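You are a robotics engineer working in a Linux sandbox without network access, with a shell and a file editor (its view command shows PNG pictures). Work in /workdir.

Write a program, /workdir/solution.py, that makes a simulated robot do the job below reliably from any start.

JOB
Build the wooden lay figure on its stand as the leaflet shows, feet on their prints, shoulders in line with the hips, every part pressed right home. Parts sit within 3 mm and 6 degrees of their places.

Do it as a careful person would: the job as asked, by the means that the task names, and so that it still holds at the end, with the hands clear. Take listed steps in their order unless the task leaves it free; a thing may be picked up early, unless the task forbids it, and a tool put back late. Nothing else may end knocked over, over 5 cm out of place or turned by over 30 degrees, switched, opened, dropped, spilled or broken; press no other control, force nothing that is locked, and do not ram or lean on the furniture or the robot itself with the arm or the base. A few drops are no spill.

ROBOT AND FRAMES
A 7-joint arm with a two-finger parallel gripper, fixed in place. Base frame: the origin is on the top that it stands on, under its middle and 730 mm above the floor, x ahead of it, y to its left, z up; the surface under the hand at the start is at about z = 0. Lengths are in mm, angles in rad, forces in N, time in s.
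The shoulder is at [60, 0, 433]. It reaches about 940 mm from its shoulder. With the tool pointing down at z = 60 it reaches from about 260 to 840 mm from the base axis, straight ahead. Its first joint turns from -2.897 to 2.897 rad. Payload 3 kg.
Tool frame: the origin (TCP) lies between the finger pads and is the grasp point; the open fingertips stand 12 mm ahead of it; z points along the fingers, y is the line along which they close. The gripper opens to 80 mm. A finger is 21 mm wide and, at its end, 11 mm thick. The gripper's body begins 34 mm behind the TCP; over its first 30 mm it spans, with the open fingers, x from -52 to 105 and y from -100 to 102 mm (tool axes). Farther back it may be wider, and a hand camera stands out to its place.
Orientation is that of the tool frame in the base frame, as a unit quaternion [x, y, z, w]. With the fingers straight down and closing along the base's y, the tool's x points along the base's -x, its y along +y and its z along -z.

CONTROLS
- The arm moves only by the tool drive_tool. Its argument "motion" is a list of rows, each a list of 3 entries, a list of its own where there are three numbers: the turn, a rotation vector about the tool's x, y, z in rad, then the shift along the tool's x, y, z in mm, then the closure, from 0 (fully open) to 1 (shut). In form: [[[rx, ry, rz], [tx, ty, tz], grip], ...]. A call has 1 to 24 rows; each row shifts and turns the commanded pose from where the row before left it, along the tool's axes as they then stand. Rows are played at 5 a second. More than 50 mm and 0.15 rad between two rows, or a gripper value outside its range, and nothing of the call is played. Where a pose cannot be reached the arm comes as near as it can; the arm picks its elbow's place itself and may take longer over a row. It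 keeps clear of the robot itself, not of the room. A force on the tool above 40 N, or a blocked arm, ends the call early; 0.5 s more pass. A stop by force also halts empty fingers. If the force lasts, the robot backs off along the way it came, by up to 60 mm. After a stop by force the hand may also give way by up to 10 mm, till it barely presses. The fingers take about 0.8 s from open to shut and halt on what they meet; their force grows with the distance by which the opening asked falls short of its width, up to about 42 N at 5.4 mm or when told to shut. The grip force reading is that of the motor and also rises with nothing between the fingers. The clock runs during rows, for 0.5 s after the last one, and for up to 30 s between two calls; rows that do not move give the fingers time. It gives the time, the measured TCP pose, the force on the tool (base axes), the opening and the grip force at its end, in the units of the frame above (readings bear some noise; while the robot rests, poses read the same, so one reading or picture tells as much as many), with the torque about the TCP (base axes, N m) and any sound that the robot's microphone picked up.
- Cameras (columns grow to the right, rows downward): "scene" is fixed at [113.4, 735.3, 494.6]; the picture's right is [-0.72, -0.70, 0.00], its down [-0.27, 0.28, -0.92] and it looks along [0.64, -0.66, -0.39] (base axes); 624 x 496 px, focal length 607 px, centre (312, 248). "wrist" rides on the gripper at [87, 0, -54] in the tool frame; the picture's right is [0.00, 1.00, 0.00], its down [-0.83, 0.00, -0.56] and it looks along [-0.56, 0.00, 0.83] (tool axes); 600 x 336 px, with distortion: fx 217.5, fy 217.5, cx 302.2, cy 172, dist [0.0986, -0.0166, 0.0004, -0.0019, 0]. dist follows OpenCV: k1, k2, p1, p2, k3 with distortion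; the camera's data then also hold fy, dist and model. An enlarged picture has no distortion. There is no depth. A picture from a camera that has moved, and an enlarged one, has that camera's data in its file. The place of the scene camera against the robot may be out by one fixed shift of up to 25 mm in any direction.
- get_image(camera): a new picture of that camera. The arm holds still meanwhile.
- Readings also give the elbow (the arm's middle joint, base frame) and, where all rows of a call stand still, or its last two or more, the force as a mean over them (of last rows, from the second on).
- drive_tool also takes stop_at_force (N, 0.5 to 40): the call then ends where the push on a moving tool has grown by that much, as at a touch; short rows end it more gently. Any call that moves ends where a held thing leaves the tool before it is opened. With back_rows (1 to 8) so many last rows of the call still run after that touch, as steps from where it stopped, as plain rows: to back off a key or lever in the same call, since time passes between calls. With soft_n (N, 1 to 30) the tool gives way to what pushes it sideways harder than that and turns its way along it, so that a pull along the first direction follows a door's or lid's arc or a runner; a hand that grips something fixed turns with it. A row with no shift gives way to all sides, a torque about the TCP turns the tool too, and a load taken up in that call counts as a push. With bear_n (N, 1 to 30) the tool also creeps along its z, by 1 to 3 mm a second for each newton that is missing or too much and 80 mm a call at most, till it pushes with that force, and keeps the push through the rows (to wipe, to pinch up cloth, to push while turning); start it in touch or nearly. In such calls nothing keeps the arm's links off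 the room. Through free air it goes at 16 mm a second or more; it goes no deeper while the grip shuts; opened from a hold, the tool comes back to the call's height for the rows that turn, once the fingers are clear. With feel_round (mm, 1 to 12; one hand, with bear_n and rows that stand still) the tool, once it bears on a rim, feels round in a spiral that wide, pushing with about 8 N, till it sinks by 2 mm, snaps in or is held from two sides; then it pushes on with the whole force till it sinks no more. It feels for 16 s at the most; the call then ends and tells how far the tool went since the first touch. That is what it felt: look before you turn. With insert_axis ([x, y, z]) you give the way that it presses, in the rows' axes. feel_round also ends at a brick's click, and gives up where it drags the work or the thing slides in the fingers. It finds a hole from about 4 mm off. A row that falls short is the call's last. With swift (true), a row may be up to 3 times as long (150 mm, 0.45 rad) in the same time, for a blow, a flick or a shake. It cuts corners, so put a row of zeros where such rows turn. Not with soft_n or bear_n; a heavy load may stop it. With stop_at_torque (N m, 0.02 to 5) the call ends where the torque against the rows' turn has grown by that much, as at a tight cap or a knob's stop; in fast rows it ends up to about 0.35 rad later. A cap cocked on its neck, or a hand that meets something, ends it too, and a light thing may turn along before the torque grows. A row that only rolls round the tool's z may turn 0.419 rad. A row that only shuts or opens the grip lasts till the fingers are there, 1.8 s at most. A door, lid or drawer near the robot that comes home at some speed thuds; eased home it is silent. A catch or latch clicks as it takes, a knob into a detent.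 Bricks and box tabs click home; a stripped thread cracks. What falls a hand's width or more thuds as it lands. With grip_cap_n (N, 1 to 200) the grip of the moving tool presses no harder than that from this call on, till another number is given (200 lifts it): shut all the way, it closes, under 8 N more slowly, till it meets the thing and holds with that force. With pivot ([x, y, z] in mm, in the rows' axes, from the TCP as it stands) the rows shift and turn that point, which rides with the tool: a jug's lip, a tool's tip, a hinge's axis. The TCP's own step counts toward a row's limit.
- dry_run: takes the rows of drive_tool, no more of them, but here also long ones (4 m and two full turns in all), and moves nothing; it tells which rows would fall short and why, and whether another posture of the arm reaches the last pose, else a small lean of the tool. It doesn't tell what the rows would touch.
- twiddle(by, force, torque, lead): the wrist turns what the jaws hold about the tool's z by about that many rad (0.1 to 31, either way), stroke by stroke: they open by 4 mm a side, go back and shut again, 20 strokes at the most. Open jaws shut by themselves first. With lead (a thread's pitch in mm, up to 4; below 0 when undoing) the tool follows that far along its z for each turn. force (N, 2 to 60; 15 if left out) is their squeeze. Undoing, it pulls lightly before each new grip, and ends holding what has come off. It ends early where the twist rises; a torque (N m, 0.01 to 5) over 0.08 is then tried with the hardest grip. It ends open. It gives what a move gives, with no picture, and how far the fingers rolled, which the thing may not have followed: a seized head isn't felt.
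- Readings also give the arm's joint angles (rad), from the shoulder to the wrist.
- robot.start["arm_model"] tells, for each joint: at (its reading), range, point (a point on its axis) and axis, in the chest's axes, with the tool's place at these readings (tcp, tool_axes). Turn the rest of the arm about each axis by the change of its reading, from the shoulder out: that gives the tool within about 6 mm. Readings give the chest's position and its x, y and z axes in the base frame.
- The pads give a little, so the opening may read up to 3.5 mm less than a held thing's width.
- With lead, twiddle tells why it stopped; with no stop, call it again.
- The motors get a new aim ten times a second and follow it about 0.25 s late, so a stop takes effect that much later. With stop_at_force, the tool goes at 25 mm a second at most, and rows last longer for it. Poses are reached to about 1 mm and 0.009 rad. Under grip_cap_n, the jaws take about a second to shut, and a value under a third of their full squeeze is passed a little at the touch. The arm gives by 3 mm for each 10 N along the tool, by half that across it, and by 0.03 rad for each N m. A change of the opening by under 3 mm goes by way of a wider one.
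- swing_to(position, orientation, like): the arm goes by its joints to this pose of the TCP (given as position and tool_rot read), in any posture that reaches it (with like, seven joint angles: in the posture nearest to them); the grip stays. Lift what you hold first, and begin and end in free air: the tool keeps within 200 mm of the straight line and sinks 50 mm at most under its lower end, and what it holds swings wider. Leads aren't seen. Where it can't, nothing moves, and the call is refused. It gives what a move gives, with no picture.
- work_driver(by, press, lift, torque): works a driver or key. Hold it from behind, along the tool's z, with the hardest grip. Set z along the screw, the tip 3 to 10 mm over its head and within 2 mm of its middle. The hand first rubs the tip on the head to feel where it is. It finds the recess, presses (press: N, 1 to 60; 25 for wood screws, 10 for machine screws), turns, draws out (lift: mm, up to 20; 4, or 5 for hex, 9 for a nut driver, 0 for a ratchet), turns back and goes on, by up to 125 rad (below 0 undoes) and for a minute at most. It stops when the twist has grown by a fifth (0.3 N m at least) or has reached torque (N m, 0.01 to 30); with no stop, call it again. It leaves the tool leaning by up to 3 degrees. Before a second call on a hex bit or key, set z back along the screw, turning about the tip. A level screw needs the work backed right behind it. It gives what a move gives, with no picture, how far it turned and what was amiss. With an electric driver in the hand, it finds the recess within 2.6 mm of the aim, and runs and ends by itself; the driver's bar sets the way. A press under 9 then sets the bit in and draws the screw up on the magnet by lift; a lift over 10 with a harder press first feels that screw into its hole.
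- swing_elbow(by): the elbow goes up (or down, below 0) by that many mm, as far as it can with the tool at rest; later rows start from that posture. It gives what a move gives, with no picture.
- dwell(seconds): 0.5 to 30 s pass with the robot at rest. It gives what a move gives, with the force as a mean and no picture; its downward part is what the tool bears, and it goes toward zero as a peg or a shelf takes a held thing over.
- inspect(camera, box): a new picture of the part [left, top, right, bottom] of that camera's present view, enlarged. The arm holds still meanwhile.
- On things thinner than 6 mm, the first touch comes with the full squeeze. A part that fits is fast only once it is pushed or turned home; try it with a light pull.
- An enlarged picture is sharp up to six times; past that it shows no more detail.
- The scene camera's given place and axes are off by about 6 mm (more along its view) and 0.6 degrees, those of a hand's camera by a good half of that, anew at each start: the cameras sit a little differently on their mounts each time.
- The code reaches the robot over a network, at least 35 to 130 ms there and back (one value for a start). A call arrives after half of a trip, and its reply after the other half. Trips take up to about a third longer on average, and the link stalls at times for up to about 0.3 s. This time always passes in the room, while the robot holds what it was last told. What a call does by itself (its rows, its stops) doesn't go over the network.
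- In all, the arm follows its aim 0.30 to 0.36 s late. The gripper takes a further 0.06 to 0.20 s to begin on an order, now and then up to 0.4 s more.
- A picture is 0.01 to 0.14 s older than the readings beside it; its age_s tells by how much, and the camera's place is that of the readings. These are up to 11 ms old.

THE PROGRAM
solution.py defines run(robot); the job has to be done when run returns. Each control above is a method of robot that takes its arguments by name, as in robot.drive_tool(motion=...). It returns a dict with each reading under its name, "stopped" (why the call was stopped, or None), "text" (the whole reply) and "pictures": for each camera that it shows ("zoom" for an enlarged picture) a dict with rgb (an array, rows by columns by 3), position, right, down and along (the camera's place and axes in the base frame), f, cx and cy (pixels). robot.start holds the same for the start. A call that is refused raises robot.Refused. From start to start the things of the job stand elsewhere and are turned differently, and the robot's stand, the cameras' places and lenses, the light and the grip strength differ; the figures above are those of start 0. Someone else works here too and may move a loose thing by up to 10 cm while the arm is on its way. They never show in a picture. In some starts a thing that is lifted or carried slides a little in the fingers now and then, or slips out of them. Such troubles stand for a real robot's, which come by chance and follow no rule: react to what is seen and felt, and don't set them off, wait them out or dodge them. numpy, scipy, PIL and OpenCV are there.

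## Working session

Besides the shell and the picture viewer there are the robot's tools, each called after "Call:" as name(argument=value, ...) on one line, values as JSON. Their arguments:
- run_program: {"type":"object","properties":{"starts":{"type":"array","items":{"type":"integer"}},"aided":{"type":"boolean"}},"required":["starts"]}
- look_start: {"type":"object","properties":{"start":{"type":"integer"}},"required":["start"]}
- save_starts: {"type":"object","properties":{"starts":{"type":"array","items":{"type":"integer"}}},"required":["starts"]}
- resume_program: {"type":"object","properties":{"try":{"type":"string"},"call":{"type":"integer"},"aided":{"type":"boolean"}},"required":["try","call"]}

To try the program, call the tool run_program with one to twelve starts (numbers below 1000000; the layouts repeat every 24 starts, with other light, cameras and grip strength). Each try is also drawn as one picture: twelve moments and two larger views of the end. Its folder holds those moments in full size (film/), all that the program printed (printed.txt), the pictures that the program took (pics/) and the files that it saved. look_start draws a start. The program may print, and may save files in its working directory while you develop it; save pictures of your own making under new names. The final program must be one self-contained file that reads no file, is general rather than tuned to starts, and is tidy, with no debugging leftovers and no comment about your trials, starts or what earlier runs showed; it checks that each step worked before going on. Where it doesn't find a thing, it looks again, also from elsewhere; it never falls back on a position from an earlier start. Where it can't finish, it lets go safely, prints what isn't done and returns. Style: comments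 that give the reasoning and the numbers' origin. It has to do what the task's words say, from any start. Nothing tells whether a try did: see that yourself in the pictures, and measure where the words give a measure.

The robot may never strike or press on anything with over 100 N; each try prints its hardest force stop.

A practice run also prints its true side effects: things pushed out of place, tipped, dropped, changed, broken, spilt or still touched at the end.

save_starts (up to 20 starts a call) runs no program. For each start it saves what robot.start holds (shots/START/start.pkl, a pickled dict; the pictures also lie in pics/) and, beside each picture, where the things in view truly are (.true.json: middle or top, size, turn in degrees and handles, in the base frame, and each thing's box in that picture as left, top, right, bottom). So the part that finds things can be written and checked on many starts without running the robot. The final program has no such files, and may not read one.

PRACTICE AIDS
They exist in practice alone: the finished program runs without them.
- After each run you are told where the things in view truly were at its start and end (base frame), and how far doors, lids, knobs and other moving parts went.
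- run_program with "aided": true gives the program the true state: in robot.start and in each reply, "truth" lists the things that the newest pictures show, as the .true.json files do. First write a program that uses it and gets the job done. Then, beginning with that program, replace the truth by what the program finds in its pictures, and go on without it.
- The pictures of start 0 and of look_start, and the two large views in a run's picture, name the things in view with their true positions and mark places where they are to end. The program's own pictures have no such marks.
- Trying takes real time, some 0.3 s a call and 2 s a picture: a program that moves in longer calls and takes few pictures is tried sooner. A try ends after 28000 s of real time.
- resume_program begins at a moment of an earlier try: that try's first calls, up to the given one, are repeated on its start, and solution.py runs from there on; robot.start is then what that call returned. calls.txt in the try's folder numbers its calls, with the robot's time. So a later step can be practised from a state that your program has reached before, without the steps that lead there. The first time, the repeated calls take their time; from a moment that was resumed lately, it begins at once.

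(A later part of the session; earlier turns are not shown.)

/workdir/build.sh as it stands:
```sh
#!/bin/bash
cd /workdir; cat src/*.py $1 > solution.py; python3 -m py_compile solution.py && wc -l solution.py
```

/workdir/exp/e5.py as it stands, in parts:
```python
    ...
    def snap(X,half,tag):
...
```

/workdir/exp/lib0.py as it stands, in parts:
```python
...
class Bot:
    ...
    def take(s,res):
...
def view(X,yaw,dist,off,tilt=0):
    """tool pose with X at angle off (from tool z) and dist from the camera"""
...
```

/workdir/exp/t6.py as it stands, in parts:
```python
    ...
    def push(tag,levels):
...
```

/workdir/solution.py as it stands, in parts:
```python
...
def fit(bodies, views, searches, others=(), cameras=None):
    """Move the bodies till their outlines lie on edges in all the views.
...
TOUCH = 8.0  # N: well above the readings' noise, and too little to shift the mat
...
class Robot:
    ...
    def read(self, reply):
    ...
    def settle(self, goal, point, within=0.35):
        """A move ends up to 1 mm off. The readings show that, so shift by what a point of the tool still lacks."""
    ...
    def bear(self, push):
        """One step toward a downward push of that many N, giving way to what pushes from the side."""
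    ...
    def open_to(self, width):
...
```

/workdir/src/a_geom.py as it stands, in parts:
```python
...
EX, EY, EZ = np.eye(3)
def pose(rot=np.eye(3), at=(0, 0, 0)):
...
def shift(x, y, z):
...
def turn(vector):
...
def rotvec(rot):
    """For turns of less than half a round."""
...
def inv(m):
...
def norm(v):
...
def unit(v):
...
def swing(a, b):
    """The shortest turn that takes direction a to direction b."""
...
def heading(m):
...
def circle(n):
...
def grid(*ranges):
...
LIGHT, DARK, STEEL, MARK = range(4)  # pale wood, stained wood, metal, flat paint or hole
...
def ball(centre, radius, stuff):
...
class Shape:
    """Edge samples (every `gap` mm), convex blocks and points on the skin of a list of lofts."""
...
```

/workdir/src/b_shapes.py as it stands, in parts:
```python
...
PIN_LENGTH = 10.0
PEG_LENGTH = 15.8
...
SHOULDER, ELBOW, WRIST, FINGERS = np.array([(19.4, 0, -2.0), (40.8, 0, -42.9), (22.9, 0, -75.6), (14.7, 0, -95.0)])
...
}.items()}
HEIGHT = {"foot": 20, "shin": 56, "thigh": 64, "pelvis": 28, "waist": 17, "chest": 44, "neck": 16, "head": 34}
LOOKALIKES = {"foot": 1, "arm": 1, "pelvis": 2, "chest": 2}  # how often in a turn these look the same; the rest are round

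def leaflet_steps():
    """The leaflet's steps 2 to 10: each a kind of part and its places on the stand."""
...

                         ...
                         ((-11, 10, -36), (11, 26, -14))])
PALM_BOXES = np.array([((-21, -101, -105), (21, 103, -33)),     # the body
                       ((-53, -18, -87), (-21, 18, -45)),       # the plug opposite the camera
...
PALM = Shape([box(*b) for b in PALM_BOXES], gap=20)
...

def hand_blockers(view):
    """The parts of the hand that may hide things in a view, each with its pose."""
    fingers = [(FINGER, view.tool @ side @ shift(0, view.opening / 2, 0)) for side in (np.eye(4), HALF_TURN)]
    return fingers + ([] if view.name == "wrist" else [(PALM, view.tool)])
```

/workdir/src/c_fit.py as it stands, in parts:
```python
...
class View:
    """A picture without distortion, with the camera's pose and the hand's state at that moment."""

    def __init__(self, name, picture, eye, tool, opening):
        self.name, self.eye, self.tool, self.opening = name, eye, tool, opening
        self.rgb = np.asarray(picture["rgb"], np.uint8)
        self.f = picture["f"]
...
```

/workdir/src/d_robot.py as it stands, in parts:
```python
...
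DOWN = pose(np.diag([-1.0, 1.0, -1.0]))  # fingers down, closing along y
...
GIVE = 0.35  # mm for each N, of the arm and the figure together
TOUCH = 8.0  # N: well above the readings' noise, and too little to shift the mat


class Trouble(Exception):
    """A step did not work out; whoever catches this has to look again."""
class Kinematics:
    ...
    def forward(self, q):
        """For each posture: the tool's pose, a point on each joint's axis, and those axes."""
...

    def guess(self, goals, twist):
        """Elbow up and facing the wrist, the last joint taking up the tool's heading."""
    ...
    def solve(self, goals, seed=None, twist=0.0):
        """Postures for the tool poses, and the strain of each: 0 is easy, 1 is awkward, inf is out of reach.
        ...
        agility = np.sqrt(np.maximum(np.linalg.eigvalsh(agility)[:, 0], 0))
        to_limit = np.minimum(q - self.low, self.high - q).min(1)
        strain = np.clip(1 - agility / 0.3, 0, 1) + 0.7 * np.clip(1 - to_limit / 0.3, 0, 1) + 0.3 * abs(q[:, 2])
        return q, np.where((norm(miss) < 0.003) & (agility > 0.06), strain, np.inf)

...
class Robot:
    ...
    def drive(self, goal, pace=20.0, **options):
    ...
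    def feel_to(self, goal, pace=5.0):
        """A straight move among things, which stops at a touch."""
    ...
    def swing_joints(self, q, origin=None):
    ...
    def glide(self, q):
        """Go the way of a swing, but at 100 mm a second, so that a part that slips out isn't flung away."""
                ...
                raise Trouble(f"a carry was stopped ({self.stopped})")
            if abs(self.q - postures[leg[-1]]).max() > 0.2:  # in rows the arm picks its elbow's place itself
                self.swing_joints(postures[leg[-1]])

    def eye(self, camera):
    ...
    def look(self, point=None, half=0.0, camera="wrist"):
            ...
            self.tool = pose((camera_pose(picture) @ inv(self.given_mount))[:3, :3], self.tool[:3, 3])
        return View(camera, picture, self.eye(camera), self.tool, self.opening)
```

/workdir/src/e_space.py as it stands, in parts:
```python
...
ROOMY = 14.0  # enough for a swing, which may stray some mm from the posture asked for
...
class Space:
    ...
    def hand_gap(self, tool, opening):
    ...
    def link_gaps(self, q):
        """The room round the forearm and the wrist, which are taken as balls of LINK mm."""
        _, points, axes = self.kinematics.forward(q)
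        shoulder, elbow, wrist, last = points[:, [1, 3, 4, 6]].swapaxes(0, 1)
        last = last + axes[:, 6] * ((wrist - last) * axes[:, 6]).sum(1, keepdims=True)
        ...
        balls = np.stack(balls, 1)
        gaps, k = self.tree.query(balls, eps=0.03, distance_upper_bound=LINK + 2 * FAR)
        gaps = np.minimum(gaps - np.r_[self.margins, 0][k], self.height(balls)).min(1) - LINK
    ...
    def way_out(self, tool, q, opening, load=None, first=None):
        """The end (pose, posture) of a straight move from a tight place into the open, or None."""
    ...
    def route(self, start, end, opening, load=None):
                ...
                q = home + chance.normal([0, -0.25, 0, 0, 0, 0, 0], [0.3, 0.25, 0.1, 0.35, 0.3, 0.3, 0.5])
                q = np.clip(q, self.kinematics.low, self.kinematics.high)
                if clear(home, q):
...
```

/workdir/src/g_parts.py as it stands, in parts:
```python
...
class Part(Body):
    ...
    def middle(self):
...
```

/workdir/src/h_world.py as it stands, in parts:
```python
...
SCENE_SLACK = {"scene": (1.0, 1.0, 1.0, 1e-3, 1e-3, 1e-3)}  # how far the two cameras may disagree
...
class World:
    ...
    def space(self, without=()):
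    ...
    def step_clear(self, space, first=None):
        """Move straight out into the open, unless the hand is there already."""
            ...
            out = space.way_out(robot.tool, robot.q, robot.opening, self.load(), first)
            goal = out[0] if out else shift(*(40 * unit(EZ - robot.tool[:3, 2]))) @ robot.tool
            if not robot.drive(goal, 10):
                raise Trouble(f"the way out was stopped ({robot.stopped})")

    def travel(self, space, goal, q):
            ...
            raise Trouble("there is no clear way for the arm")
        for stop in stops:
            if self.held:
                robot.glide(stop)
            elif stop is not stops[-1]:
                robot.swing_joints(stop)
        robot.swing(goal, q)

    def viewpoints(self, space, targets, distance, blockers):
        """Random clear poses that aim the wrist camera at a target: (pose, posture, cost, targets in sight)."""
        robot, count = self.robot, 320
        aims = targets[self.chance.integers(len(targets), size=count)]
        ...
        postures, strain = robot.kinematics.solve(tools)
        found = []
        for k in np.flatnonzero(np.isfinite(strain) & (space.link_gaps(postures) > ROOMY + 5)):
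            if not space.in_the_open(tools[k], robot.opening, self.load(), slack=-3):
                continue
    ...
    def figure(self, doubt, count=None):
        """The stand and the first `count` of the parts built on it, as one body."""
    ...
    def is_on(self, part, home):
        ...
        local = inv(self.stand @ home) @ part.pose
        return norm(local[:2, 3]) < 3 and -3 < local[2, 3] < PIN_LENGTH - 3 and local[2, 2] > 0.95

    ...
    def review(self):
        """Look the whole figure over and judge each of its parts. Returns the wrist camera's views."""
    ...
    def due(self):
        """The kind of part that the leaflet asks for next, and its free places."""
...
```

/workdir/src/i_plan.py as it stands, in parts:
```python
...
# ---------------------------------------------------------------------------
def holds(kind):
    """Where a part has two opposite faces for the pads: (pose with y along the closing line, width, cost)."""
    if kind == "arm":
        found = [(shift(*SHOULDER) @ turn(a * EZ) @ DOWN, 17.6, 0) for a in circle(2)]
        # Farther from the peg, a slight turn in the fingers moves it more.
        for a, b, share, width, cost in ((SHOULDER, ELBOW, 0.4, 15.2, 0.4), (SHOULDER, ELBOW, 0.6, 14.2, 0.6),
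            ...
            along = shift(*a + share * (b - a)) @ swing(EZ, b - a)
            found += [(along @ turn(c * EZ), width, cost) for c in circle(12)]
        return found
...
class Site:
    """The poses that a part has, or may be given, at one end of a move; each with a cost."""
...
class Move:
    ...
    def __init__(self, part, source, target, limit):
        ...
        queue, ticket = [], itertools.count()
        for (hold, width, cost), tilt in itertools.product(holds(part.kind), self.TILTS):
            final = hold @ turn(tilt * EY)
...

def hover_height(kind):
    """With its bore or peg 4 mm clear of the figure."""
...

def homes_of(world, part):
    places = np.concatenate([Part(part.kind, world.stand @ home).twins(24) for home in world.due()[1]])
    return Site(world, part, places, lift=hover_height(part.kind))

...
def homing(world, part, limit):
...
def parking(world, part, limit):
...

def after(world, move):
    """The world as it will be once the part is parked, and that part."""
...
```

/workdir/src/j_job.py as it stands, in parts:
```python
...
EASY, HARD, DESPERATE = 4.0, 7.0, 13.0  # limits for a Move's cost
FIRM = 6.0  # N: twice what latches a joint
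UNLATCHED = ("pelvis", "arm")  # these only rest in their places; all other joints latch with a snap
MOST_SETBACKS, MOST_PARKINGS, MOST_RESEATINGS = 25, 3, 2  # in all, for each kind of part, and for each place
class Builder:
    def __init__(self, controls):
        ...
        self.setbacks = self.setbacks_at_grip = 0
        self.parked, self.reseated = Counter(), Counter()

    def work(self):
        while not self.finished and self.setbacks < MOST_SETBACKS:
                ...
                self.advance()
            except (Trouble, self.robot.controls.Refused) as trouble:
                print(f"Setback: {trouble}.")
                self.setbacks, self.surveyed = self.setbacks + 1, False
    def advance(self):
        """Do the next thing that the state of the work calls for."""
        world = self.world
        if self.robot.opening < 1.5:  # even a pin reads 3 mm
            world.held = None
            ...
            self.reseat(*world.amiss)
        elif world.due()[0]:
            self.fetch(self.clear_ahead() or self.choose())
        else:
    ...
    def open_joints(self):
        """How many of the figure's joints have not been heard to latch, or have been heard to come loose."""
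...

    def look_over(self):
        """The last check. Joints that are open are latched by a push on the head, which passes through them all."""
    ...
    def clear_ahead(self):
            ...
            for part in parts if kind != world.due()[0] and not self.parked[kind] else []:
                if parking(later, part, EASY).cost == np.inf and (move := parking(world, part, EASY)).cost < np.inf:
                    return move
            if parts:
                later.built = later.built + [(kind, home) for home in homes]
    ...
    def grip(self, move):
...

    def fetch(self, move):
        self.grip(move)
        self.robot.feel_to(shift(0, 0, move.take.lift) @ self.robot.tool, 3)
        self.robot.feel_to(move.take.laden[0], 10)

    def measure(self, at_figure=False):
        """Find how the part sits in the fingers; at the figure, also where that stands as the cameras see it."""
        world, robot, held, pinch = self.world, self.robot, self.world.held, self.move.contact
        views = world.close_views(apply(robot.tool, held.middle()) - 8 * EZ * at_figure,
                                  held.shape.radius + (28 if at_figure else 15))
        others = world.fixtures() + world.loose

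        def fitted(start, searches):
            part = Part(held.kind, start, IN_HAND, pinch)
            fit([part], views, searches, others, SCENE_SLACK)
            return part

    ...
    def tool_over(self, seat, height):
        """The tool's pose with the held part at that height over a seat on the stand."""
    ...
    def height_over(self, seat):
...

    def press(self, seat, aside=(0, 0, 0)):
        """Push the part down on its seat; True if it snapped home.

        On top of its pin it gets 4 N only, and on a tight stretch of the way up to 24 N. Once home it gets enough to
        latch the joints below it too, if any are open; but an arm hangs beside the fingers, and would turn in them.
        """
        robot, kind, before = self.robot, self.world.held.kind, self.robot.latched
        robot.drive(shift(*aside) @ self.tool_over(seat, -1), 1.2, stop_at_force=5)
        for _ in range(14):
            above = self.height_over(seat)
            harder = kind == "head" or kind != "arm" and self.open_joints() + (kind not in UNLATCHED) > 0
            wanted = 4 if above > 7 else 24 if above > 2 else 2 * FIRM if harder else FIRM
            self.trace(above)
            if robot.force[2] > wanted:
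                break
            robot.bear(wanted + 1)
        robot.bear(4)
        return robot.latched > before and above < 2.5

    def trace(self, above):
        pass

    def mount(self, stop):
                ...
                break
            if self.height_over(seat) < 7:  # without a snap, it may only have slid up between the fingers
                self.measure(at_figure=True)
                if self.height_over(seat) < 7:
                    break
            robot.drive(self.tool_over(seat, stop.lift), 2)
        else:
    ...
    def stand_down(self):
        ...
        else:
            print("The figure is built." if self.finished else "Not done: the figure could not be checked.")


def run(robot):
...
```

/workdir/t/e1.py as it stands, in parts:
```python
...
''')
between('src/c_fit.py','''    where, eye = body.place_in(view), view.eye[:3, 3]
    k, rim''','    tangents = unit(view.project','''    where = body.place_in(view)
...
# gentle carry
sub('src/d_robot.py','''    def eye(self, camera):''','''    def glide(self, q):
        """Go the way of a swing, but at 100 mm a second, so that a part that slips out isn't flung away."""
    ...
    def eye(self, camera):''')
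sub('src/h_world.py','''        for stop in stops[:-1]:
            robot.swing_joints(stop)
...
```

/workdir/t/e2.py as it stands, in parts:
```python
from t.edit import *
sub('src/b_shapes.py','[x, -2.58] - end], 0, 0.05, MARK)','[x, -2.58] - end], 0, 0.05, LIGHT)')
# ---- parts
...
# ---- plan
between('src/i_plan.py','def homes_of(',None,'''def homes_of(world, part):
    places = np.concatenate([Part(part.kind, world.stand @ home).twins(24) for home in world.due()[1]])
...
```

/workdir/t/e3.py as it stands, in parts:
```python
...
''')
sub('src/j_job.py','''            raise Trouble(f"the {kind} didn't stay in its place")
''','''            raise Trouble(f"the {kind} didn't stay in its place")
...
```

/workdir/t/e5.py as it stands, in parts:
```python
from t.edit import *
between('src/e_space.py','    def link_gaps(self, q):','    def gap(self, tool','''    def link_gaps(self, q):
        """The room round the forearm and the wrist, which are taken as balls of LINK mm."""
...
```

```bash
cd /workdir && cat t/edit.py t/sim2.py && cp -r src src_032 && cat > t/e40.py <<'EOF'
from t.edit import *
# --- kinematics: leeway, link balls
sub('src/d_robot.py', '''    def guess(self, goals, twist):''', '''    def leeway(self, q):
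        """How far each posture is from the end of a joint's range."""
        return np.minimum(q - self.low, self.high - q).min(-1)

    def links(self, q):
        """For each posture, the middles of the balls that make up the forearm and the wrist."""
        _, points, axes = self.forward(q)
        elbow, wrist, last = points[:, [3, 4, 6]].swapaxes(0, 1)
        last = last + axes[:, 6] * ((wrist - last) * axes[:, 6]).sum(1, keepdims=True)
        balls = [wrist + share * (elbow - wrist) for share in (0, 0.15, 0.3, 0.45, 0.6, 0.8, 1)]
        balls += [b + side * 65 * axes[:, 5] for b in balls[:3] for side in (-1, 1)] + [(wrist + last) / 2, last]
        return np.stack(balls, 1)

    def guess(self, goals, twist):''')
sub('src/d_robot.py', '''        to_limit = np.minimum(q - self.low, self.high - q).min(1)
        strain = np.clip(1 - agility / 0.3, 0, 1) + 0.7 * np.clip(1 - to_limit / 0.3, 0, 1) + 0.3 * abs(q[:, 2])
''', '''        strain = np.clip(1 - agility / 0.3, 0, 1) + 0.7 * np.clip(1 - self.leeway(q) / 0.3, 0, 1) + 0.3 * abs(q[:, 2])
''')
sub('src/d_robot.py', '''TOUCH = 8.0  # N: well above the readings' noise, and too little to shift the mat
''', '''TOUCH = 8.0  # N: well above the readings' noise, and too little to shift the mat
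CRAMPED = 0.1  # rad: any nearer to the end of a joint's range, a swing picks another posture than the one asked for
''')
sub('src/d_robot.py', '''            if abs(self.q - postures[leg[-1]]).max() > 0.2:  # in rows the arm picks its elbow's place itself
                self.swing_joints(postures[leg[-1]])
''', '''            planned = postures[leg[-1]]  # in rows the arm picks its elbow's place itself
            if abs(self.q - planned).max() > 0.2 and self.kinematics.leeway(planned) > CRAMPED:
                self.swing_joints(planned)
''')
sub('src/d_robot.py', '''        return View(camera, picture, self.eye(camera), self.tool, self.opening)''',
'''        return View(camera, picture, self.eye(camera), self.tool, self.opening, self.kinematics.links(self.q[None])[0])''')
between('src/e_space.py', '''        _, points, axes = self.kinematics.forward(q)
        shoulder, elbow''', '''        gaps, k = self.tree.query(balls, eps''', '''        (_, points, axes), balls = self.kinematics.forward(q), self.kinematics.links(q)
        shoulder, wrist, last = points[:, 1], balls[:, 0], balls[:, -1]
''')
sub('src/e_space.py', '''np.clip(q, self.kinematics.low, self.kinematics.high)''', '''np.clip(q, self.kinematics.low + CRAMPED, self.kinematics.high - CRAMPED)''')
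sub('src/c_fit.py', '''with the camera's pose and the hand's state at that moment."""

    def __init__(self, name, picture, eye, tool, opening):
        self.name, self.eye, self.tool, self.opening = name, eye, tool, opening
''', '''with the camera's pose and the robot's state at that moment."""

    def __init__(self, name, picture, eye, tool, opening, links=()):
        self.name, self.eye, self.tool, self.opening, self.links = name, eye, tool, opening, links
''')
sub('src/b_shapes.py', '''

def hand_blockers(view):
    """The parts of the hand that may hide things in a view, each with its pose."""''', '''KNUCKLE = Shape([ball((0, 0, 0), 62, STEEL)], gap=20)  # a row of these makes up the forearm and the wrist


def hand_blockers(view):
    """The parts of the robot that may hide things in a view, each with its pose."""''')
sub('src/b_shapes.py', '''    return fingers + ([] if view.name == "wrist" else [(PALM, view.tool)])''', '''    if view.name == "wrist":
        return fingers
    return fingers + [(PALM, view.tool)] + [(KNUCKLE, shift(*middle)) for middle in view.links]''')
# --- world
sub('src/h_world.py', '''            goal = out[0] if out else shift(*(40 * unit(EZ - robot.tool[:3, 2]))) @ robot.tool
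            if not robot.drive(goal, 10):
                raise Trouble(f"the way out was stopped ({robot.stopped})")
''', '''            robot.feel_to(out[0] if out else shift(*(40 * unit(EZ - robot.tool[:3, 2]))) @ robot.tool, 10)
''')
sub('src/h_world.py', '''        for stop in stops:
            if self.held:
                robot.glide(stop)
            elif stop is not stops[-1]:
                robot.swing_joints(stop)
        robot.swing(goal, q)
''', '''        for stop in stops:
            if self.held or robot.kinematics.leeway(stop) < CRAMPED:
                robot.glide(stop)
            elif stop is not stops[-1]:
                robot.swing_joints(stop)
        if robot.kinematics.leeway(q) < CRAMPED:
            robot.feel_to(goal)
        else:
            robot.swing(goal, q)
''')
sub('src/h_world.py', '''        found = []
        for k in np.flatnonzero(np.isfinite(strain) & (space.link_gaps(postures) > ROOMY + 5)):
''', '''        easy, found = np.isfinite(strain) & (robot.kinematics.leeway(postures) > CRAMPED), []
        for k in np.flatnonzero(easy & (space.link_gaps(postures) > ROOMY + 5)):
''')
# --- holds
sub('src/i_plan.py', '''def holds(kind):
    """Where a part has two opposite faces for the pads: (pose with y along the closing line, width, cost)."""
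    if kind == "arm":
        found = [(shift(*SHOULDER) @ turn(a * EZ) @ DOWN, 17.6, 0) for a in circle(2)]
''', '''def holds(part):
    """Where a part has two opposite faces for the pads: (pose with y along the closing line, width, cost)."""
    kind = part.kind
    if kind == "arm":
        found = [(shift(*SHOULDER) @ turn(a * EZ) @ DOWN, 17.6, 0) for a in circle(2)]
        cocking = 1.5 * (part.pose[2, 2] > 0.9)  # pulled by its limb, an upright arm may jam its peg in the slot
''')
sub('src/i_plan.py', '''(along @ turn(c * EZ), width, cost) for c''', '''(along @ turn(c * EZ), width, cost + cocking) for c''')
sub('src/i_plan.py', '''holds(part.kind), self.TILTS''', '''holds(part), self.TILTS''')
sub('src/i_plan.py', '''def after(world, move):''', '''def toe_touch(space, foot):
    """How to set the shut fingertips 3 mm over a foot's toe: (tool pose, way out), or None."""
    # The hand leans toward the figure's front, or at most a quarter turn from it, so that one edge of the tips touches.
    leans = grid(np.radians([40, 48, 56, 65]), np.radians([0, 25, -25, 50, -50, 75, -75]), [1, -1])
    tools = np.array([foot @ shift(*TOE + 3 * EZ) @ turn(way * EZ) @ turn(-lean * EX) @ turn(side * np.pi / 2 * EZ)
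                      @ DOWN @ shift(*-TIP_EDGE * [-side, 1, 1]) for lean, way, side in leans])
    postures, strains = space.kinematics.solve(tools)
    costs = np.where(space.link_gaps(postures) > 5, strains + abs(leans[:, :2]).sum(1), np.inf)
    for k in np.argsort(costs)[:np.isfinite(costs).sum()]:
        if space.hand_gap(tools[k], 0) > 2 and (out := space.way_out(tools[k], postures[k], 0)):
            return tools[k], out
    return None


def after(world, move):''')
sub('src/b_shapes.py', '''HEIGHT = {"foot"''', '''TOE = np.array([0, 21, 7.3])  # a point on top of the foot, well clear of the ankle
HEIGHT = {"foot"''')
sub('src/b_shapes.py', '''PALM_BOXES = np''', '''TIP_EDGE = np.array([7, 0, 12.3])  # the middle of one of the two long edges that the shut fingertips make
PALM_BOXES = np''')
EOF
./py t/e40.py; sed -n 1,94p src/a_geom.py
```

```text
def sub(f,a,b,n=1):
    f='/workdir/'+f; s=open(f).read(); assert s.count(a)>=1,(f,a)
    assert n!=1 or s.count(a)==1,(f,a,s.count(a))
    open(f,'w').write(s.replace(a,b))
def between(f,a,b,new):
    """replace from the start of a up to the start of b"""
    f='/workdir/'+f; s=open(f).read(); i=s.index(a); j=len(s) if b is None else s.index(b,i+1)
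    open(f,'w').write(s[:i]+new+s[j:])
from t.sim import *
def play(w,verbose=True):
    b=Builder.__new__(Builder); b.world=w; b.robot=w.robot; b.looked_ahead=False; b.parked=Counter(); o=[]
    for n in range(22):
        kind,homes=w.due()
        if not kind: break
        if not any(p.kind==kind for p in w.loose): o.append(kind+' missing'); w.built.append((kind,homes[0])); continue
        t=time.time()
        try: m=b.clear_ahead() or b.choose()
        except Trouble as e:
            p=next(p for p in w.loose if p.kind==kind); o.append('**FAIL %s@%s (%.0fs)'%(kind,np.round(p.middle()[:2]).astype(int),time.time()-t)); w.loose.remove(p); w.built.append((kind,homes[0])); continue
        h=min(homes,key=lambda h:norm((w.stand@h-m.leave.place)[:3,3])); home=m.part.kind==kind and norm((w.stand@h-m.leave.place)[:3,3])<1
        if m.cost>3 or not home: o.append('%s%s@%s %s (%.0fs)'%('' if home else 'PARK ',m.part.kind,np.round(m.part.middle()[:2]).astype(int),desc(m),time.time()-t))
        w.loose.remove(m.part)
        if home: w.built.append((kind,h))
        else:
            pl=m.leave.place; b.parked[m.part.kind]+=1
            if m.part.kind=='arm' and abs(pl[2,1])<.9:
                c=apply(pl,SHAPES['arm'].centre); ax=unit((pl[:3,:3]@(ELBOW-SHOULDER))*[1,1,0]); R=swing(pl[:3,1],np.sign(pl[2,1])*EZ)@pose(pl[:3,:3])
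                pl=shift(c[0],c[1],16)@R@shift(*-SHAPES['arm'].centre); o[-1]+=' tumble'
            if m.part.kind=='foot' and .8<pl[2,2]<.99: pl=shift(*pl[:2,3],8)@turn(heading(pl)*EZ); o[-1]+=' topple'
            w.loose.append(Part(m.part.kind,pl))
    return o
def real(L):
    from t.ev import at
    for f in sorted(glob.glob('runs/03[0-9]_start*/log.pkl')+glob.glob('runs/028_start*/log.pkl')):
        r=f.split('/')[1]
        if int(r.split('start')[1])%24==L and not r.startswith('031'): return at(r,1,'scene')[0]
    return offline(L)
if __name__=='__main__':
  for L in map(int,sys.argv[1:]):
    t0=time.time(); o=play(real(L)); print(L,'%.0fs'%(time.time()-t0),' | '.join(o),flush=True)
import heapq
import itertools
from collections import Counter
from contextlib import suppress
from copy import copy
from functools import cache, cached_property

import cv2
import numpy as np
from scipy import ndimage
from scipy.optimize import linear_sum_assignment
from scipy.spatial import ConvexHull, cKDTree
from scipy.spatial.transform import Rotation

# ---------------------------------------------------------------------------
# Poses: 4 x 4 matrices, mm and rad.
# ---------------------------------------------------------------------------
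EX, EY, EZ = np.eye(3)


def pose(rot=np.eye(3), at=(0, 0, 0)):
    m = np.zeros((*np.shape(rot)[:-2], 4, 4))
    m[..., :3, :3], m[..., :3, 3], m[..., 3, 3] = rot, at, 1
    return m


def shift(x, y, z):
    return pose(at=(x, y, z))


def turn(vector):
    return pose(Rotation.from_rotvec(vector).as_matrix())


def rotvec(rot):
    """For turns of less than half a round."""
    sine = (rot[..., [2, 0, 1], [1, 2, 0]] - rot[..., [1, 2, 0], [2, 0, 1]]) / 2
    cosine = (rot[..., 0, 0] + rot[..., 1, 1] + rot[..., 2, 2] - 1) / 2
    return unit(sine) * np.arctan2(norm(sine), cosine)[..., None]


def inv(m):
    return np.linalg.inv(m)


def apply(m, points):
    return np.asarray(points) @ m[:3, :3].T + m[:3, 3]


def norm(v):
    return np.sqrt(np.einsum("...i,...i", v, v))


def unit(v):
    return v / (norm(v)[..., None] + 1e-12)


def step(six):
    """The pose for a small shift (first three) and turn (last three)."""
    return shift(*six[:3]) @ turn(six[3:])


def unstep(m):
    return np.r_[m[:3, 3], rotvec(m)]


def angle_between(a, b):
    return np.arccos(np.clip(unit(a) @ unit(b), -1, 1))


def swing(a, b):
    """The shortest turn that takes direction a to direction b."""
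    axis = np.cross(a, b)
    return turn(unit(axis if norm(axis) > 1e-9 else np.cross(a, [.6, .8, 0])) * angle_between(a, b))


def heading(m):
    return np.arctan2(m[1, 0], m[0, 0])


def levelled(m):
    return shift(*m[:3, 3]) @ turn(heading(m) * EZ)


def circle(n):
    return np.arange(n) * 2 * np.pi / n


def grid(*ranges):
    return np.stack(np.meshgrid(*ranges, indexing="ij"), -1).reshape(-1, len(ranges))


# ---------------------------------------------------------------------------
# Shapes: stacks of convex rings ("lofts"), with their edges ready to be
```

```bash
cd /workdir && cat > t/e41.py <<'EOF'
from t.edit import *
F='src/j_job.py'
sub(F,'''        self.parked, self.reseated = Counter(), Counter()
''','''        self.parked, self.reseated = Counter(), Counter()
        self.toe_checks = {4, 6, 13}  # with so many parts on: the shins, the thighs, all
''')
sub(F,'''            except (Trouble, self.robot.controls.Refused) as trouble:
''','''            except (Trouble, self.robot.controls.Refused, ValueError, IndexError) as trouble:  # or an empty measurement
''')
sub(F,'''        elif world.due()[0]:
            self.fetch(''','''        elif self.open_joints() > 0 and len(world.built) in self.toe_checks:
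            self.toe_checks.remove(len(world.built))
            self.latch_feet()
        elif world.due()[0]:
            self.fetch(''')
between(F,'''    def look_over(self):''','''        world = self.world
        world.review()''','''    def latch_feet(self):
        """A shin's snap may pop its foot loose. No push from above latches that again, but a touch on the toe does."""
        world, robot, space = self.world, self.robot, self.world.space()
        for _, home in world.built[:2]:
            plan = self.open_joints() > 0 and toe_touch(space, world.stand @ home)
            if plan:
                over, out = plan
                world.step_clear(space)
                robot.open_to(0)
                world.travel(space, *out)
                robot.feel_to(over, 8)
                robot.settle(over, np.zeros(3), 0.7)
                robot.drive(shift(0, 0, -5) @ over, 1, stop_at_force=2)  # a hard push would twist the foot
                robot.feel_to(over)
                robot.feel_to(out[0], 8)

    def look_over(self):
        """The last check. If a joint is still open, it may be the head's, which gets another push."""
''')
sub(F,'''    def fetch(self, move):
        self.grip(move)
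        self.robot.feel_to(shift(0, 0, move.take.lift) @ self.robot.tool, 3)
        self.robot.feel_to(move.take.laden[0], 10)
''','''    def fetch(self, move):
        world, robot = self.world, self.robot
        self.grip(move)
        gripped = robot.tool
        if not robot.drive(shift(0, 0, move.take.lift) @ gripped, 3, stop_at_force=TOUCH):
            robot.drive(gripped, 2, stop_at_force=4)  # pulling on would drag along whatever holds it
            world.loose.append(move.part)
            world.shunned.append(move.take.tool)
            self.let_go(move.take)
            raise Trouble(f"the {move.part.kind} is caught")
        robot.feel_to(move.take.laden[0], 10)
''')
sub(F,'''            fit([part], views, searches, others, SCENE_SLACK)
''','''            fit([part], [copy(view) for view in views], searches, others, SCENE_SLACK)  # a fit moves its views
''')
between(F,'''    def press(self, seat''','''    def trace(self''','''    def press(self, seat, aside=(0, 0, 0)):
        """Push the part down on its seat; True if it snapped home.

        On top of its pin it gets 4 N only, on a tight stretch of the way up to 24 N, and at home twice as much if it
        hasn't snapped yet. An arm gets a third of that, since a push out there tips the figure.
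        """
        robot, kind, before = self.robot, self.world.held.kind, self.robot.latched
        share = 1 / 3 if kind == "arm" else 1
        robot.drive(shift(*aside) @ self.tool_over(seat, -1), 1.2, stop_at_force=4)
        for _ in range(14):
            above, done = self.height_over(seat), kind in UNLATCHED or robot.latched > before
            wanted = 4 if above > entered(kind) else share * (24 if above > 2 else FIRM if done else 2 * FIRM)
            self.trace(above)
            if robot.force[2] > wanted:
                break
            robot.bear(wanted + 1)
        if robot.force[2] > 5:
            robot.bear(4)
        return robot.latched > before and above < 2.5

''')
sub(F,'''            if self.height_over(seat) < 7:  # without a snap, it may only have slid up between the fingers
                self.measure(at_figure=True)
                if self.height_over(seat) < 7:
                    break
''','''            if self.height_over(seat) < entered(kind):  # without a snap, it may only have slid up between the fingers
                with suppress(Trouble):
                    self.measure()
                if self.height_over(seat) < entered(kind):
                    break  # never pull at a part that is in: the pelvis would come off the legs
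''')
sub(F,'''        else:
            print("The figure is built." if self.finished else "Not done: the figure could not be checked.")
''','''        elif not self.finished:
            print("Not done: the figure could not be checked.")
        else:
            print("The figure is built" + (", but a joint wasn't heard to latch." if self.open_joints() > 0 else "."))
''')
between('src/i_plan.py','''def hover_height(kind):''','''def homes_of(''','''def homes_of_X
''')
sub('src/i_plan.py','''def homes_of_X
def homes_of(''','''def homes_of(''')
sub('src/i_plan.py','''    return Site(world, part, places, lift=hover_height(part.kind))''','''    return Site(world, part, places, lift=entered(part.kind) + 7)  # with its bore or peg 4 mm clear of the figure''')
sub('src/b_shapes.py','''def leaflet_steps():''','''def entered(kind):
    """The height over its place at which 3 mm of a part's pin or peg are in the hole."""
    return (PEG_LENGTH if kind == "arm" else PIN_LENGTH) - 3


def leaflet_steps():''')
sub('src/h_world.py','''-3 < local[2, 3] < PIN_LENGTH - 3 and''','''-3 < local[2, 3] < entered(part.kind) and''')
EOF
./py t/e41.py; grep -n hover_height src/*.py t/*.py exp/t2.py; ./build.sh exp/t2.py; python3 -c "import ast;ast.parse(open('solution.py').read())"; (./py t/sim2.py 6 13 > /tmp/s1.txt 2>&1 &); cat t/sim.py | head -40
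```

```text
t/e2.py:212:    return Site(world, part, places, lift=hover_height(part.kind))
t/e41.py:93:between('src/i_plan.py','''def hover_height(kind):''','''def homes_of(''','''def homes_of_X
t/e41.py:97:sub('src/i_plan.py','''    return Site(world, part, places, lift=hover_height(part.kind))''','''    return Site(world, part, places, lift=entered(part.kind) + 7)  # with its bore or peg 4 mm clear of the figure''')
2267 solution.py
from dev import *
import os
class C: pass
def offline(L):
    c=C(); c.start=pickle.load(open(f'shots/{L}/start.pkl','rb')); c.start.setdefault('stopped',None); c.start.setdefault('text','')
    w=World(Robot(c)); T=truth_of(L); nm=lambda t:t['name'].split()[-1].replace('ball','waist').replace('piece','neck')
    st=([t for t in T if nm(t)=='stand']+[dict(t,centre=apply(shift(*t['centre'])@turn(np.radians(t['yaw']-180)*EZ),[0,-10,0])) for t in T if nm(t)=='mat'])[0]; w.bench=shift(*st['centre'][:2],28)@turn(np.radians(st['yaw']-180)*EZ)
    w.stand=w.bench
    lf=([t for t in T if nm(t)=='leaflet']+[dict(centre=apply(w.bench,[0,-301,0]),yaw=st['yaw'])])[0]; w.leaflet=shift(*lf['centre'][:2],0)@turn(np.radians(lf['yaw']-180)*EZ)@shift(0,96.5,0)
    w.table=np.array([[-710,-480],[440,220.]])
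    if os.path.exists(f't/parts{L}.pkl'): w.loose=[Part(k,p) for k,p in pickle.load(open(f't/parts{L}.pkl','rb'))]
    else:
        w.loose=[]
        for t in T:
            k=nm(t)
            if k not in SHAPES: continue
            if k=='arm':
                if t['tilt']<10: w.loose.append(Part(k,min((w.bench@s for s in RACK_SLOTS),key=lambda p:norm(p[:3,3]-t['centre']))))
                else: w.loose.append(Part(k,shift(*t['centre'])@turn(np.radians(t['yaw'])*EZ)@turn(np.pi/2*EX)@shift(*-SHAPES[k].centre)))
            else: w.loose.append(Part(k,shift(*t['centre'])@turn(np.radians(t['yaw']-180)*EZ)@shift(*-SHAPES[k].centre)))
    return w
def desc(m):
    if not np.isfinite(m.cost): return 'NONE'
    tl=lambda s:np.degrees(np.arccos(-s.tool[2,2]))
    return '%.1f w%.0f c%d,%d t%d>%d'%(m.cost,m.width,m.contact[0],m.contact[2],tl(m.take),tl(m.leave))
def advance(w,kind):
    for k,homes in STEPS:
        if k==kind: break
        w.built+=[(k,h) for h in homes]; w.loose=[p for p in w.loose if p.kind!=k]
def topview(w,extra=(),k=.62):
    sp=w.space(); P=sp.columns.T; im=np.zeros((int(1150*k),int(950*k),3),np.uint8)
    f=lambda p:np.clip(np.c_[(p[:,0]-50)*k,(750-p[:,1])*k].astype(int),0,[im.shape[1]-1,im.shape[0]-1])
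    P=P[np.argsort(P[:,2])]; c=cv2.applyColorMap(np.clip(P[:,2]*.8+30,0,255).astype(np.uint8)[:,None],cv2.COLORMAP_TURBO)[:,0]
    u=f(P); im[u[:,1],u[:,0]]=c
    for p in w.loose: cv2.putText(im,p.kind,tuple((f(p.middle()[None])[0]+[8,-8]).tolist()),0,.4,(255,255,255))
    for e in extra:
        for q in f(e): cv2.circle(im,tuple(q.tolist()),1,(255,0,255))
    return im
if __name__=='__main__':
  for L in map(int,sys.argv[1:]):
```

```bash
cd /workdir && cat > t/e42.py <<'EOF'
from t.edit import *
F='src/j_job.py'
between(F,'''        On top of its pin it gets 4 N only''','''            self.trace(above)''','''        On top of its pin it gets little force, on a tight stretch of the way much, and at home twice what latches a
        joint, or twice that again while there is no snap. An arm gets less: it tips the figure and turns in the pads.
        """
        robot, kind, before = self.robot, self.world.held.kind, self.robot.latched
        on_top, on_the_way, at_home = (2.5, 8, 2) if kind == "arm" else (4, 24, 6)  # N
        robot.drive(shift(*aside) @ self.tool_over(seat, -1), 1.2, stop_at_force=4)
        for _ in range(14):
            above, done = self.height_over(seat), kind in UNLATCHED or robot.latched > before
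            wanted = on_top if above > entered(kind) else on_the_way if above > 2 else at_home * (2 - done)
''')
sub(F,'''FIRM = 6.0  # N: twice what latches a joint
''','')
EOF
./py t/e42.py; ./build.sh exp/t2.py; cat > t/x50.py <<'EOF'
from t.sim2 import *
for L in map(int,sys.argv[1:]):
    w=real(L); o=[]
    for kind in ('thigh','pelvis','arm','end'):
        w2=copy(w); w2.built=[]; w2.loose=list(w.loose); advance(w2,kind)
        if kind!='arm':
            t=time.time(); sp=w2.space()
            for _,h in w2.built[:2]:
                r=toe_touch(sp,w2.stand@h)
                o.append('%s:%s'%(kind,r and '%d/%d'%(np.degrees(np.arccos(-r[0][2,2])),np.degrees(heading(inv(w2.stand)@pose(np.c_[-r[0][:3,2],EY,EZ]))))))
        else:
            for p in w2.loose:
                if p.kind=='arm' and p.pose[2,2]>.9: o.append('ARM@%s %s'%(np.round(p.middle()[:2]).astype(int),desc(homing(w2,p,7))))
    print(L,' | '.join(o),flush=True)
EOF
./py t/x50.py 0 1 2 3 4 5 6 7 8 9 10 11 12 13 14 15 16 17 18 19 20 21 22 23; cat /tmp/s1.txt
```

```text
2266 solution.py
0 thigh:None | thigh:None | pelvis:None | pelvis:None | ARM@[479  15] 0.8 w18 c-3,2 t1>0 | ARM@[402  15] 1.1 w18 c3,2 t9>12 | end:None | end:None
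1 thigh:None | thigh:None | pelvis:40/89 | pelvis:40/89 | ARM@[434 172] 0.9 w18 c3,2 t1>0 | ARM@[380 118] 1.3 w18 c-3,2 t10>12 | end:65/90 | end:65/90
2 thigh:39/90 | thigh:39/90 | pelvis:65/90 | pelvis:65/90 | ARM@[309 189] 1.4 w18 c3,2 t10>12 | end:65/90 | end:65/90
3 thigh:None | thigh:39/90 | pelvis:None | pelvis:39/90 | ARM@[428 -85] 1.1 w18 c3,2 t1>0 | end:65/90 | end:65/90
4 thigh:39/90 | thigh:39/90 | pelvis:65/90 | pelvis:65/90 | ARM@[292 243] 1.1 w18 c-6,2 t13>12 | end:65/90 | end:65/90
5 thigh:39/90 | thigh:39/90 | pelvis:65/90 | pelvis:65/90 | ARM@[363 172] 1.1 w18 c-3,5 t14>12 | ARM@[309 118] 1.5 w18 c6,2 t22>23 | end:65/90 | end:65/90
6 thigh:40/90 | thigh:40/90 | pelvis:65/90 | pelvis:65/90 | ARM@[328 115] 1.4 w18 c-3,5 t25>23 | ARM@[252 115] 2.0 w18 c3,2 t9>12 | end:65/90 | end:65/90
7 thigh:39/90 | thigh:39/90 | pelvis:65/90 | pelvis:65/90 | ARM@[352  15] 1.3 w18 c-6,2 t22>23 | end:65/90 | end:65/90
8 thigh:None | thigh:None | pelvis:None | pelvis:None | ARM@[378  65] 1.3 w18 c-3,5 t25>23 | end:65/90 | end:65/90
9 thigh:39/90 | thigh:39/90 | pelvis:39/90 | pelvis:65/65 | ARM@[329 115] 1.5 w18 c3,5 t25>23 | ARM@[252 115] 2.0 w18 c3,2 t1>0 | end:65/90 | end:65/90
10 thigh:40/90 | thigh:40/90 | pelvis:40/90 | pelvis:40/90 | ARM@[352  15] 1.3 w18 c-6,2 t21>23 | end:65/90 | end:65/90
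11 thigh:39/90 | thigh:39/90 | pelvis:65/65 | pelvis:65/90 | ARM@[429  15] 1.1 w18 c-3,5 t13>12 | ARM@[352  16] 1.3 w18 c-6,2 t22>23 | end:65/90 | end:65/90
12 thigh:39/90 | thigh:39/90 | pelvis:65/90 | pelvis:65/90 | ARM@[292 314] 1.1 w18 c-3,5 t13>12 | ARM@[238 260] 1.4 w18 c3,2 t9>12 | end:65/90 | end:65/90
13 thigh:40/90 | thigh:40/90 | pelvis:65/90 | pelvis:65/90 | ARM@[329  15] 1.6 w18 c-3,5 t25>23 | ARM@[253  15] 2.0 w18 c3,2 t9>12 | end:65/90 | end:65/90
14 thigh:39/90 | thigh:39/90 | pelvis:39/90 | pelvis:39/90 | ARM@[428 -35] 1.1 w18 c3,5 t13>12 | ARM@[352 -35] 1.3 w18 c-6,2 t22>23 | end:65/90 | end:65/90
15 thigh:39/90 | thigh:39/90 | pelvis:65/90 | pelvis:65/90 | ARM@[238 118] 2.2 w18 c3,2 t1>0 | end:65/90 | end:65/90
16 thigh:39/90 | thigh:39/90 | pelvis:65/90 | pelvis:65/90 | ARM@[428 115] 1.1 w18 c3,5 t13>12 | ARM@[352 115] 1.2 w18 c6,2 t22>23 | end:65/90 | end:65/90
17 thigh:39/90 | thigh:39/90 | pelvis:39/90 | pelvis:39/90 | ARM@[434 172] 0.8 w18 c3,2 t1>0 | end:65/90 | end:65/90
6 45s PARK arm@[328 115] 3.5 w18 c0,7 t71>49 (7s) tumble | arm@[305 324] 4.7 w14 c6,7 t0>89 (8s) | neck@[244  55] 4.1 w13 c0,10 t32>35 (5s)Traceback (most recent call last):
  File "/workdir/t/x50.py", line 3, in <module>
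    w=real(L); o=[]
  File "/workdir/t/sim2.py", line 29, in real
    return offline(L)
  File "/workdir/t/sim.py", line 7, in offline
    st=([t for t in T if nm(t)=='stand']+[dict(t,centre=apply(shift(*t['centre'])@turn(np.radians(t['yaw']-180)*EZ),[0,-10,0])) for t in T if nm(t)=='mat'])[0]; w.bench=shift(*st['centre'][:2],28)@turn(np.radians(st['yaw']-180)*EZ)
       ~~~~~~~~~~~~~~~~~~~~~~~~~~~~~~~~~~~~~~~~~~~~~~~~~~~~~~~~~~~~~~~~~~~~~~~~~~~~~~~~~~~~~~~~~~~~~~~~~~~~~~~~~~~~~~~~~~~~~~~~~~~~~~~~~~~~~~~~~~~~~~~~~~~~~^^^
IndexError: list index out of range
```

```bash
cd /workdir && cat > t/e43.py <<'EOF'
from t.edit import *
F='src/j_job.py'
sub(F,'''                if parking(later, part, EASY).cost == np.inf and (move := parking(world, part, EASY)).cost < np.inf:
                    return move
''','''                trapped = all(plan(later, part, EASY).cost == np.inf for plan in (homing, parking))
                if trapped and (move := parking(world, part, EASY)).cost < np.inf:
                    return move
''')
sub(F,'''{4, 6, 13}  # with so many parts on: the shins, the thighs, all''','''{4, 6, 9, 13}  # when so many parts are on: after the shins, the thighs, the chest and the head''')
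sub('src/i_plan.py','''np.radians([40, 48, 56, 65]), np.radians([0, 25, -25, 50, -50, 75, -75]), [1, -1])''','''np.radians([25, 32, 40, 48, 56, 65]), np.radians(np.arange(-75, 76, 15)), [1, -1])''')
EOF
./py t/e43.py; ./build.sh exp/t2.py; (./py t/sim2.py 6 13 9 15 19 20 21 22 23 > /tmp/s1.txt 2>&1 &) ; ./py t/x50.py 0 1 3 8 19 20 21 22 23; cat /tmp/s1.txt
```

```text
2267 solution.py
0 thigh:None | thigh:None | pelvis:None | pelvis:None | ARM@[479  15] 0.8 w18 c-3,2 t1>0 | ARM@[402  15] 1.1 w18 c3,2 t9>12 | end:None | end:None
1 thigh:32/89 | thigh:32/89 | pelvis:40/89 | pelvis:40/89 | ARM@[434 172] 0.9 w18 c3,2 t1>0 | ARM@[380 118] 1.3 w18 c-3,2 t10>12 | end:65/90 | end:65/90
3 thigh:31/90 | thigh:31/90 | pelvis:None | pelvis:39/90 | ARM@[428 -85] 1.1 w18 c3,2 t1>0 | end:65/90 | end:65/90
8 thigh:31/90 | thigh:31/90 | pelvis:None | pelvis:None | ARM@[378  65] 1.3 w18 c-3,5 t25>23 | end:65/90 | end:65/90
19 thigh:31/90 | thigh:31/90 | pelvis:65/105 | pelvis:39/90 | ARM@[479  15] 0.7 w18 c-3,2 t1>0 | ARM@[402  16] 1.2 w18 c-3,2 t10>12 | end:65/90 | end:65/90
20 thigh:31/90 | thigh:31/90 | pelvis:39/90 | pelvis:39/105 | ARM@[351  65] 1.5 w18 c3,2 t12>12 | ARM@[429  65] 1.2 w18 c-3,5 t12>12 | end:65/90 | end:65/90
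21 thigh:31/90 | thigh:31/90 | pelvis:65/90 | pelvis:65/105 | ARM@[ 259 -237] 1.4 w18 c3,2 t12>12 | ARM@[ 314 -293] 1.2 w18 c-3,5 t12>12 | end:65/90 | end:65/90
22 thigh:31/90 | thigh:31/90 | pelvis:65/90 | pelvis:65/75 | ARM@[351  15] 1.3 w18 c6,2 t23>23 | ARM@[429  15] 1.2 w18 c-3,5 t12>12 | end:65/90 | end:65/90
23 thigh:31/90 | thigh:31/90 | pelvis:65/90 | pelvis:65/105 | ARM@[378  15] 1.2 w18 c-3,5 t25>23 | ARM@[302  15] 1.6 w18 c6,2 t22>23 | end:65/90 | end:65/90
13 86s PARK arm@[329  15] 3.7 w18 c0,7 t71>49 (5s) tumble | arm@[321 195] 4.9 w14 c6,7 t0>90 (9s) | **FAIL neck@[265 -26] (41s)
```

```bash
cd /workdir && cat > t/x51.py <<'EOF'
from t.sim2 import *
w=real(0); advance(w,'end'); space=w.space(); foot=w.stand@w.built[0][1]; print(w.stand)
leans = grid(np.radians([25,40,56,65]), np.radians([-75,-30,0,30,75]), [1, -1])
tools = np.array([foot @ shift(*TOE + 3 * EZ) @ turn(way * EZ) @ turn(-lean * EX) @ turn(side * np.pi / 2 * EZ) @ DOWN @ shift(*-TIP_EDGE * [-side, 1, 1]) for lean, way, side in leans])
q,s=space.kinematics.solve(tools); g=space.link_gaps(q)
for l,t,a,b,c in zip(leans,tools,q,s,g): print(np.degrees(l[:2]).round(),l[2],a.round(1),round(b,1),round(c),round(space.hand_gap(t,0),1),space.way_out(t,a,0) is not None)
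EOF
./py t/x51.py; sleep 120; cat /tmp/s1.txt
```

```text
[[  1.     0.     0.   630.14]
 [ -0.     1.     0.    99.99]
 [  0.     0.     1.    28.59]
 [  0.     0.     0.     1.  ]]
[ 25. -75.] 1.0 [ 0.2  0.9 -0.   1.7 -0.   1.  -0. ] 0.0 -49 -32.6 True
[ 25. -75.] -1.0 [ 0.2  0.9 -0.   1.7 -0.   1.  -3.2] 0.0 -49 -34.4 True
[ 25. -30.] 1.0 [ 0.4  0.9 -0.1  1.8 -0.3  0.8 -0.5] 0.0 -65 -20.1 True
[ 25. -30.] -1.0 [ 0.3  0.9 -0.   1.8 -0.4  0.9 -3.6] 0.7 -62 -23.0 True
[25.  0.] 1.0 [ 0.5  0.8 -0.2  1.9 -0.5  0.6 -0.8] 0.1 -43 -2.0 True
[25.  0.] -1.0 [ 0.8  0.9 -0.5  1.9 -0.   0.5  2. ] 0.8 -32 -4.7 True
[25. 30.] 1.0 [ 0.7  0.9 -0.4  2.1 -0.5  0.3 -1.2] 0.1 -37 -3.1 True
[25. 30.] -1.0 [ 0.7  0.9 -0.4  2.1 -0.5  0.3  2. ] 0.6 -37 -3.1 True
[25. 75.] 1.0 [ 0.6  0.9 -0.3  2.2  0.1 -0.3 -2.5] 0.2 -9 -17.4 True
[25. 75.] -1.0 [ 0.6  0.9 -0.3  2.2  0.1 -0.3  0.6] 0.2 -9 -17.4 True
[ 40. -75.] 1.0 [ 0.2  1.1 -0.   1.3 -0.   1.4 -0. ] 0.0 -47 -17.5 False
[ 40. -75.] -1.0 [ 0.2  1.1 -0.   1.3 -0.   1.4 -3.2] 0.0 -47 -21.5 False
[ 40. -30.] 1.0 [ 0.4  1.  -0.1  1.5 -0.4  1.2 -0.5] 0.0 -25 -2.0 True
[ 40. -30.] -1.0 [ 0.4  1.  -0.1  1.5 -0.4  1.2 -3.6] 0.7 -25 -2.8 True
[40.  0.] 1.0 [ 0.6  0.9 -0.2  1.8 -0.6  0.9 -0.7] 0.1 -3 -2.0 True
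[40.  0.] -1.0 [ 1.1  1.2 -0.7  1.8  0.1  0.8  2. ] 0.9 14 -2.0 True
[40. 30.] 1.0 [ 0.8  0.9 -0.5  2.  -0.9  0.4 -0.8] 0.1 -8 -2.0 True
[40. 30.] -1.0 [ 1.1  1.  -0.7  2.1 -0.3  0.3  2. ] 0.9 -2 -2.0 True
[40. 75.] 1.0 [ 0.9  1.1 -0.5  2.2  0.3 -0.5 -2.4] 0.8 19 -2.0 True
[40. 75.] -1.0 [ 0.9  1.1 -0.5  2.2  0.3 -0.5  0.7] 0.8 19 -2.0 True
[ 56. -75.] 1.0 [ 0.2  1.6 -0.   0.4 -0.   2.1 -0. ] inf -44 -2.0 False
[ 56. -75.] -1.0 [ 0.2  1.6 -0.   0.4 -0.   2.1 -3.2] inf -44 -19.7 False
[ 56. -30.] 1.0 [ 0.5  1.2 -0.1  1.2 -0.4  1.6 -0.5] 0.2 11 -2.0 True
[ 56. -30.] -1.0 [ 0.5  1.2 -0.1  1.2 -0.4  1.6 -3.6] 0.9 11 -19.7 True
[56.  0.] 1.0 [ 0.7  1.  -0.2  1.6 -0.7  1.2 -0.6] 0.1 30 -2.0 True
[56.  0.] -1.0 [ 1.3  1.4 -0.9  1.6  0.3  1.   2. ] 1.0 30 -19.7 True
[56. 30.] 1.0 [ 0.8  1.  -0.4  1.9 -1.1  0.7 -0.5] 0.1 30 -2.0 True
[56. 30.] -1.0 [ 1.4  1.3 -0.9  2.  -0.1  0.4  2. ] 1.0 30 -19.7 True
[56. 75.] 1.0 [ 1.5  1.7 -1.   2.3 -0.1 -0.5 -1.3] inf 1 -2.0 True
[56. 75.] -1.0 [ 1.5  1.7 -1.   2.3 -0.1 -0.5  1.9] inf 1 -19.7 True
[ 65. -75.] 1.0 [ 0.2  1.7 -0.   0.3 -0.   2.3 -0. ] inf -49 -2.0 False
[ 65. -75.] -1.0 [ 0.2  1.7 -0.   0.3 -0.   2.3 -3.2] inf -49 -35.9 False
[ 65. -30.] 1.0 [ 0.5  1.4 -0.1  0.9 -0.4  1.8 -0.5] 0.5 26 -2.0 True
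[ 65. -30.] -1.0 [ 0.4  1.4  0.   0.9 -0.6  1.8 -3.6] 1.1 21 -35.9 True
[65.  0.] 1.0 [ 0.7  1.1 -0.2  1.5 -0.7  1.3 -0.6] 0.1 30 -2.0 True
[65.  0.] -1.0 [ 1.3  1.6 -1.   1.5  0.3  1.2  2. ] 1.0 30 -35.9 True
[65. 30.] 1.0 [ 0.9  1.  -0.4  1.9 -1.2  0.9 -0.4] 0.1 30 -2.0 True
[65. 30.] -1.0 [ 1.5  1.5 -0.9  2.   0.   0.5  2. ] 1.0 30 -35.9 True
[65. 75.] 1.0 [ 1.5  1.7 -0.8  2.2  0.5 -0.5 -1.8] inf -10 -2.0 True
[65. 75.] -1.0 [ 1.5  1.7 -0.8  2.2  0.5 -0.5  1.3] inf -10 -35.9 True
6 56s neck@[244  55] 4.1 w13 c0,10 t32>35 (6s)
13 68s **FAIL neck@[265 -26] (32s)
9 48s neck@[483 395] 3.2 w13 c0,10 t31>57 (3s)
13 86s PARK arm@[329  15] 3.7 w18 c0,7 t71>49 (5s) tumble | arm@[321 195] 4.9 w14 c6,7 t0>90 (9s) | **FAIL neck@[265 -26] (41s)
```

```bash
cd /workdir && cat > t/x52.py <<'EOF'
from t.sim2 import *
for nm,w in (('real',real(13)),('off',offline(13))):
    print(nm,w.bench[:3,3],w.leaflet[:3,3],np.degrees(heading(w.leaflet)),len(w.strays))
    advance(w,'neck'); p=next(p for p in w.loose if p.kind=='neck'); print(p.pose[:3,3],p.pose[2,2],[ (o.kind,o.middle().round()) for o in w.loose])
    t=time.time(); m=parking(w,p,13); print(desc(m),time.time()-t)
    if m.cost<np.inf: print(m.take.tool.round(2),m.take.empty[1].round(2), np.degrees(norm(rotvec(inv(m.first)@m.final))))
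    cv2.imwrite('/tmp/top_%s.png'%nm,topview(w))
EOF
./py t/x52.py; cat /tmp/s1.txt
```

```text
real [480.86  99.56  28.68] [424.67 -85.67   0.76] 2.1275322247682973 0
[264.38 -26.04   9.  ] 0.9977384049861338 [('neck', array([265., -26.,  22.])), ('head', array([804., 245.,  18.]))]
NONE 7.688758134841919
off [480. 100.  28.] [424.63 -87.56   0.  ] 1.9999999999999918 0
[265.   -27.     8.03] 1.0 [('neck', array([265., -27.,  21.])), ('head', array([804., 244.,  17.]))]
NONE 7.674079656600952
6 56s neck@[244  55] 4.1 w13 c0,10 t32>35 (6s)
13 68s **FAIL neck@[265 -26] (32s)
9 48s neck@[483 395] 3.2 w13 c0,10 t31>57 (3s)
13 86s PARK arm@[329  15] 3.7 w18 c0,7 t71>49 (5s) tumble | arm@[321 195] 4.9 w14 c6,7 t0>90 (9s) | **FAIL neck@[265 -26] (41s)
```

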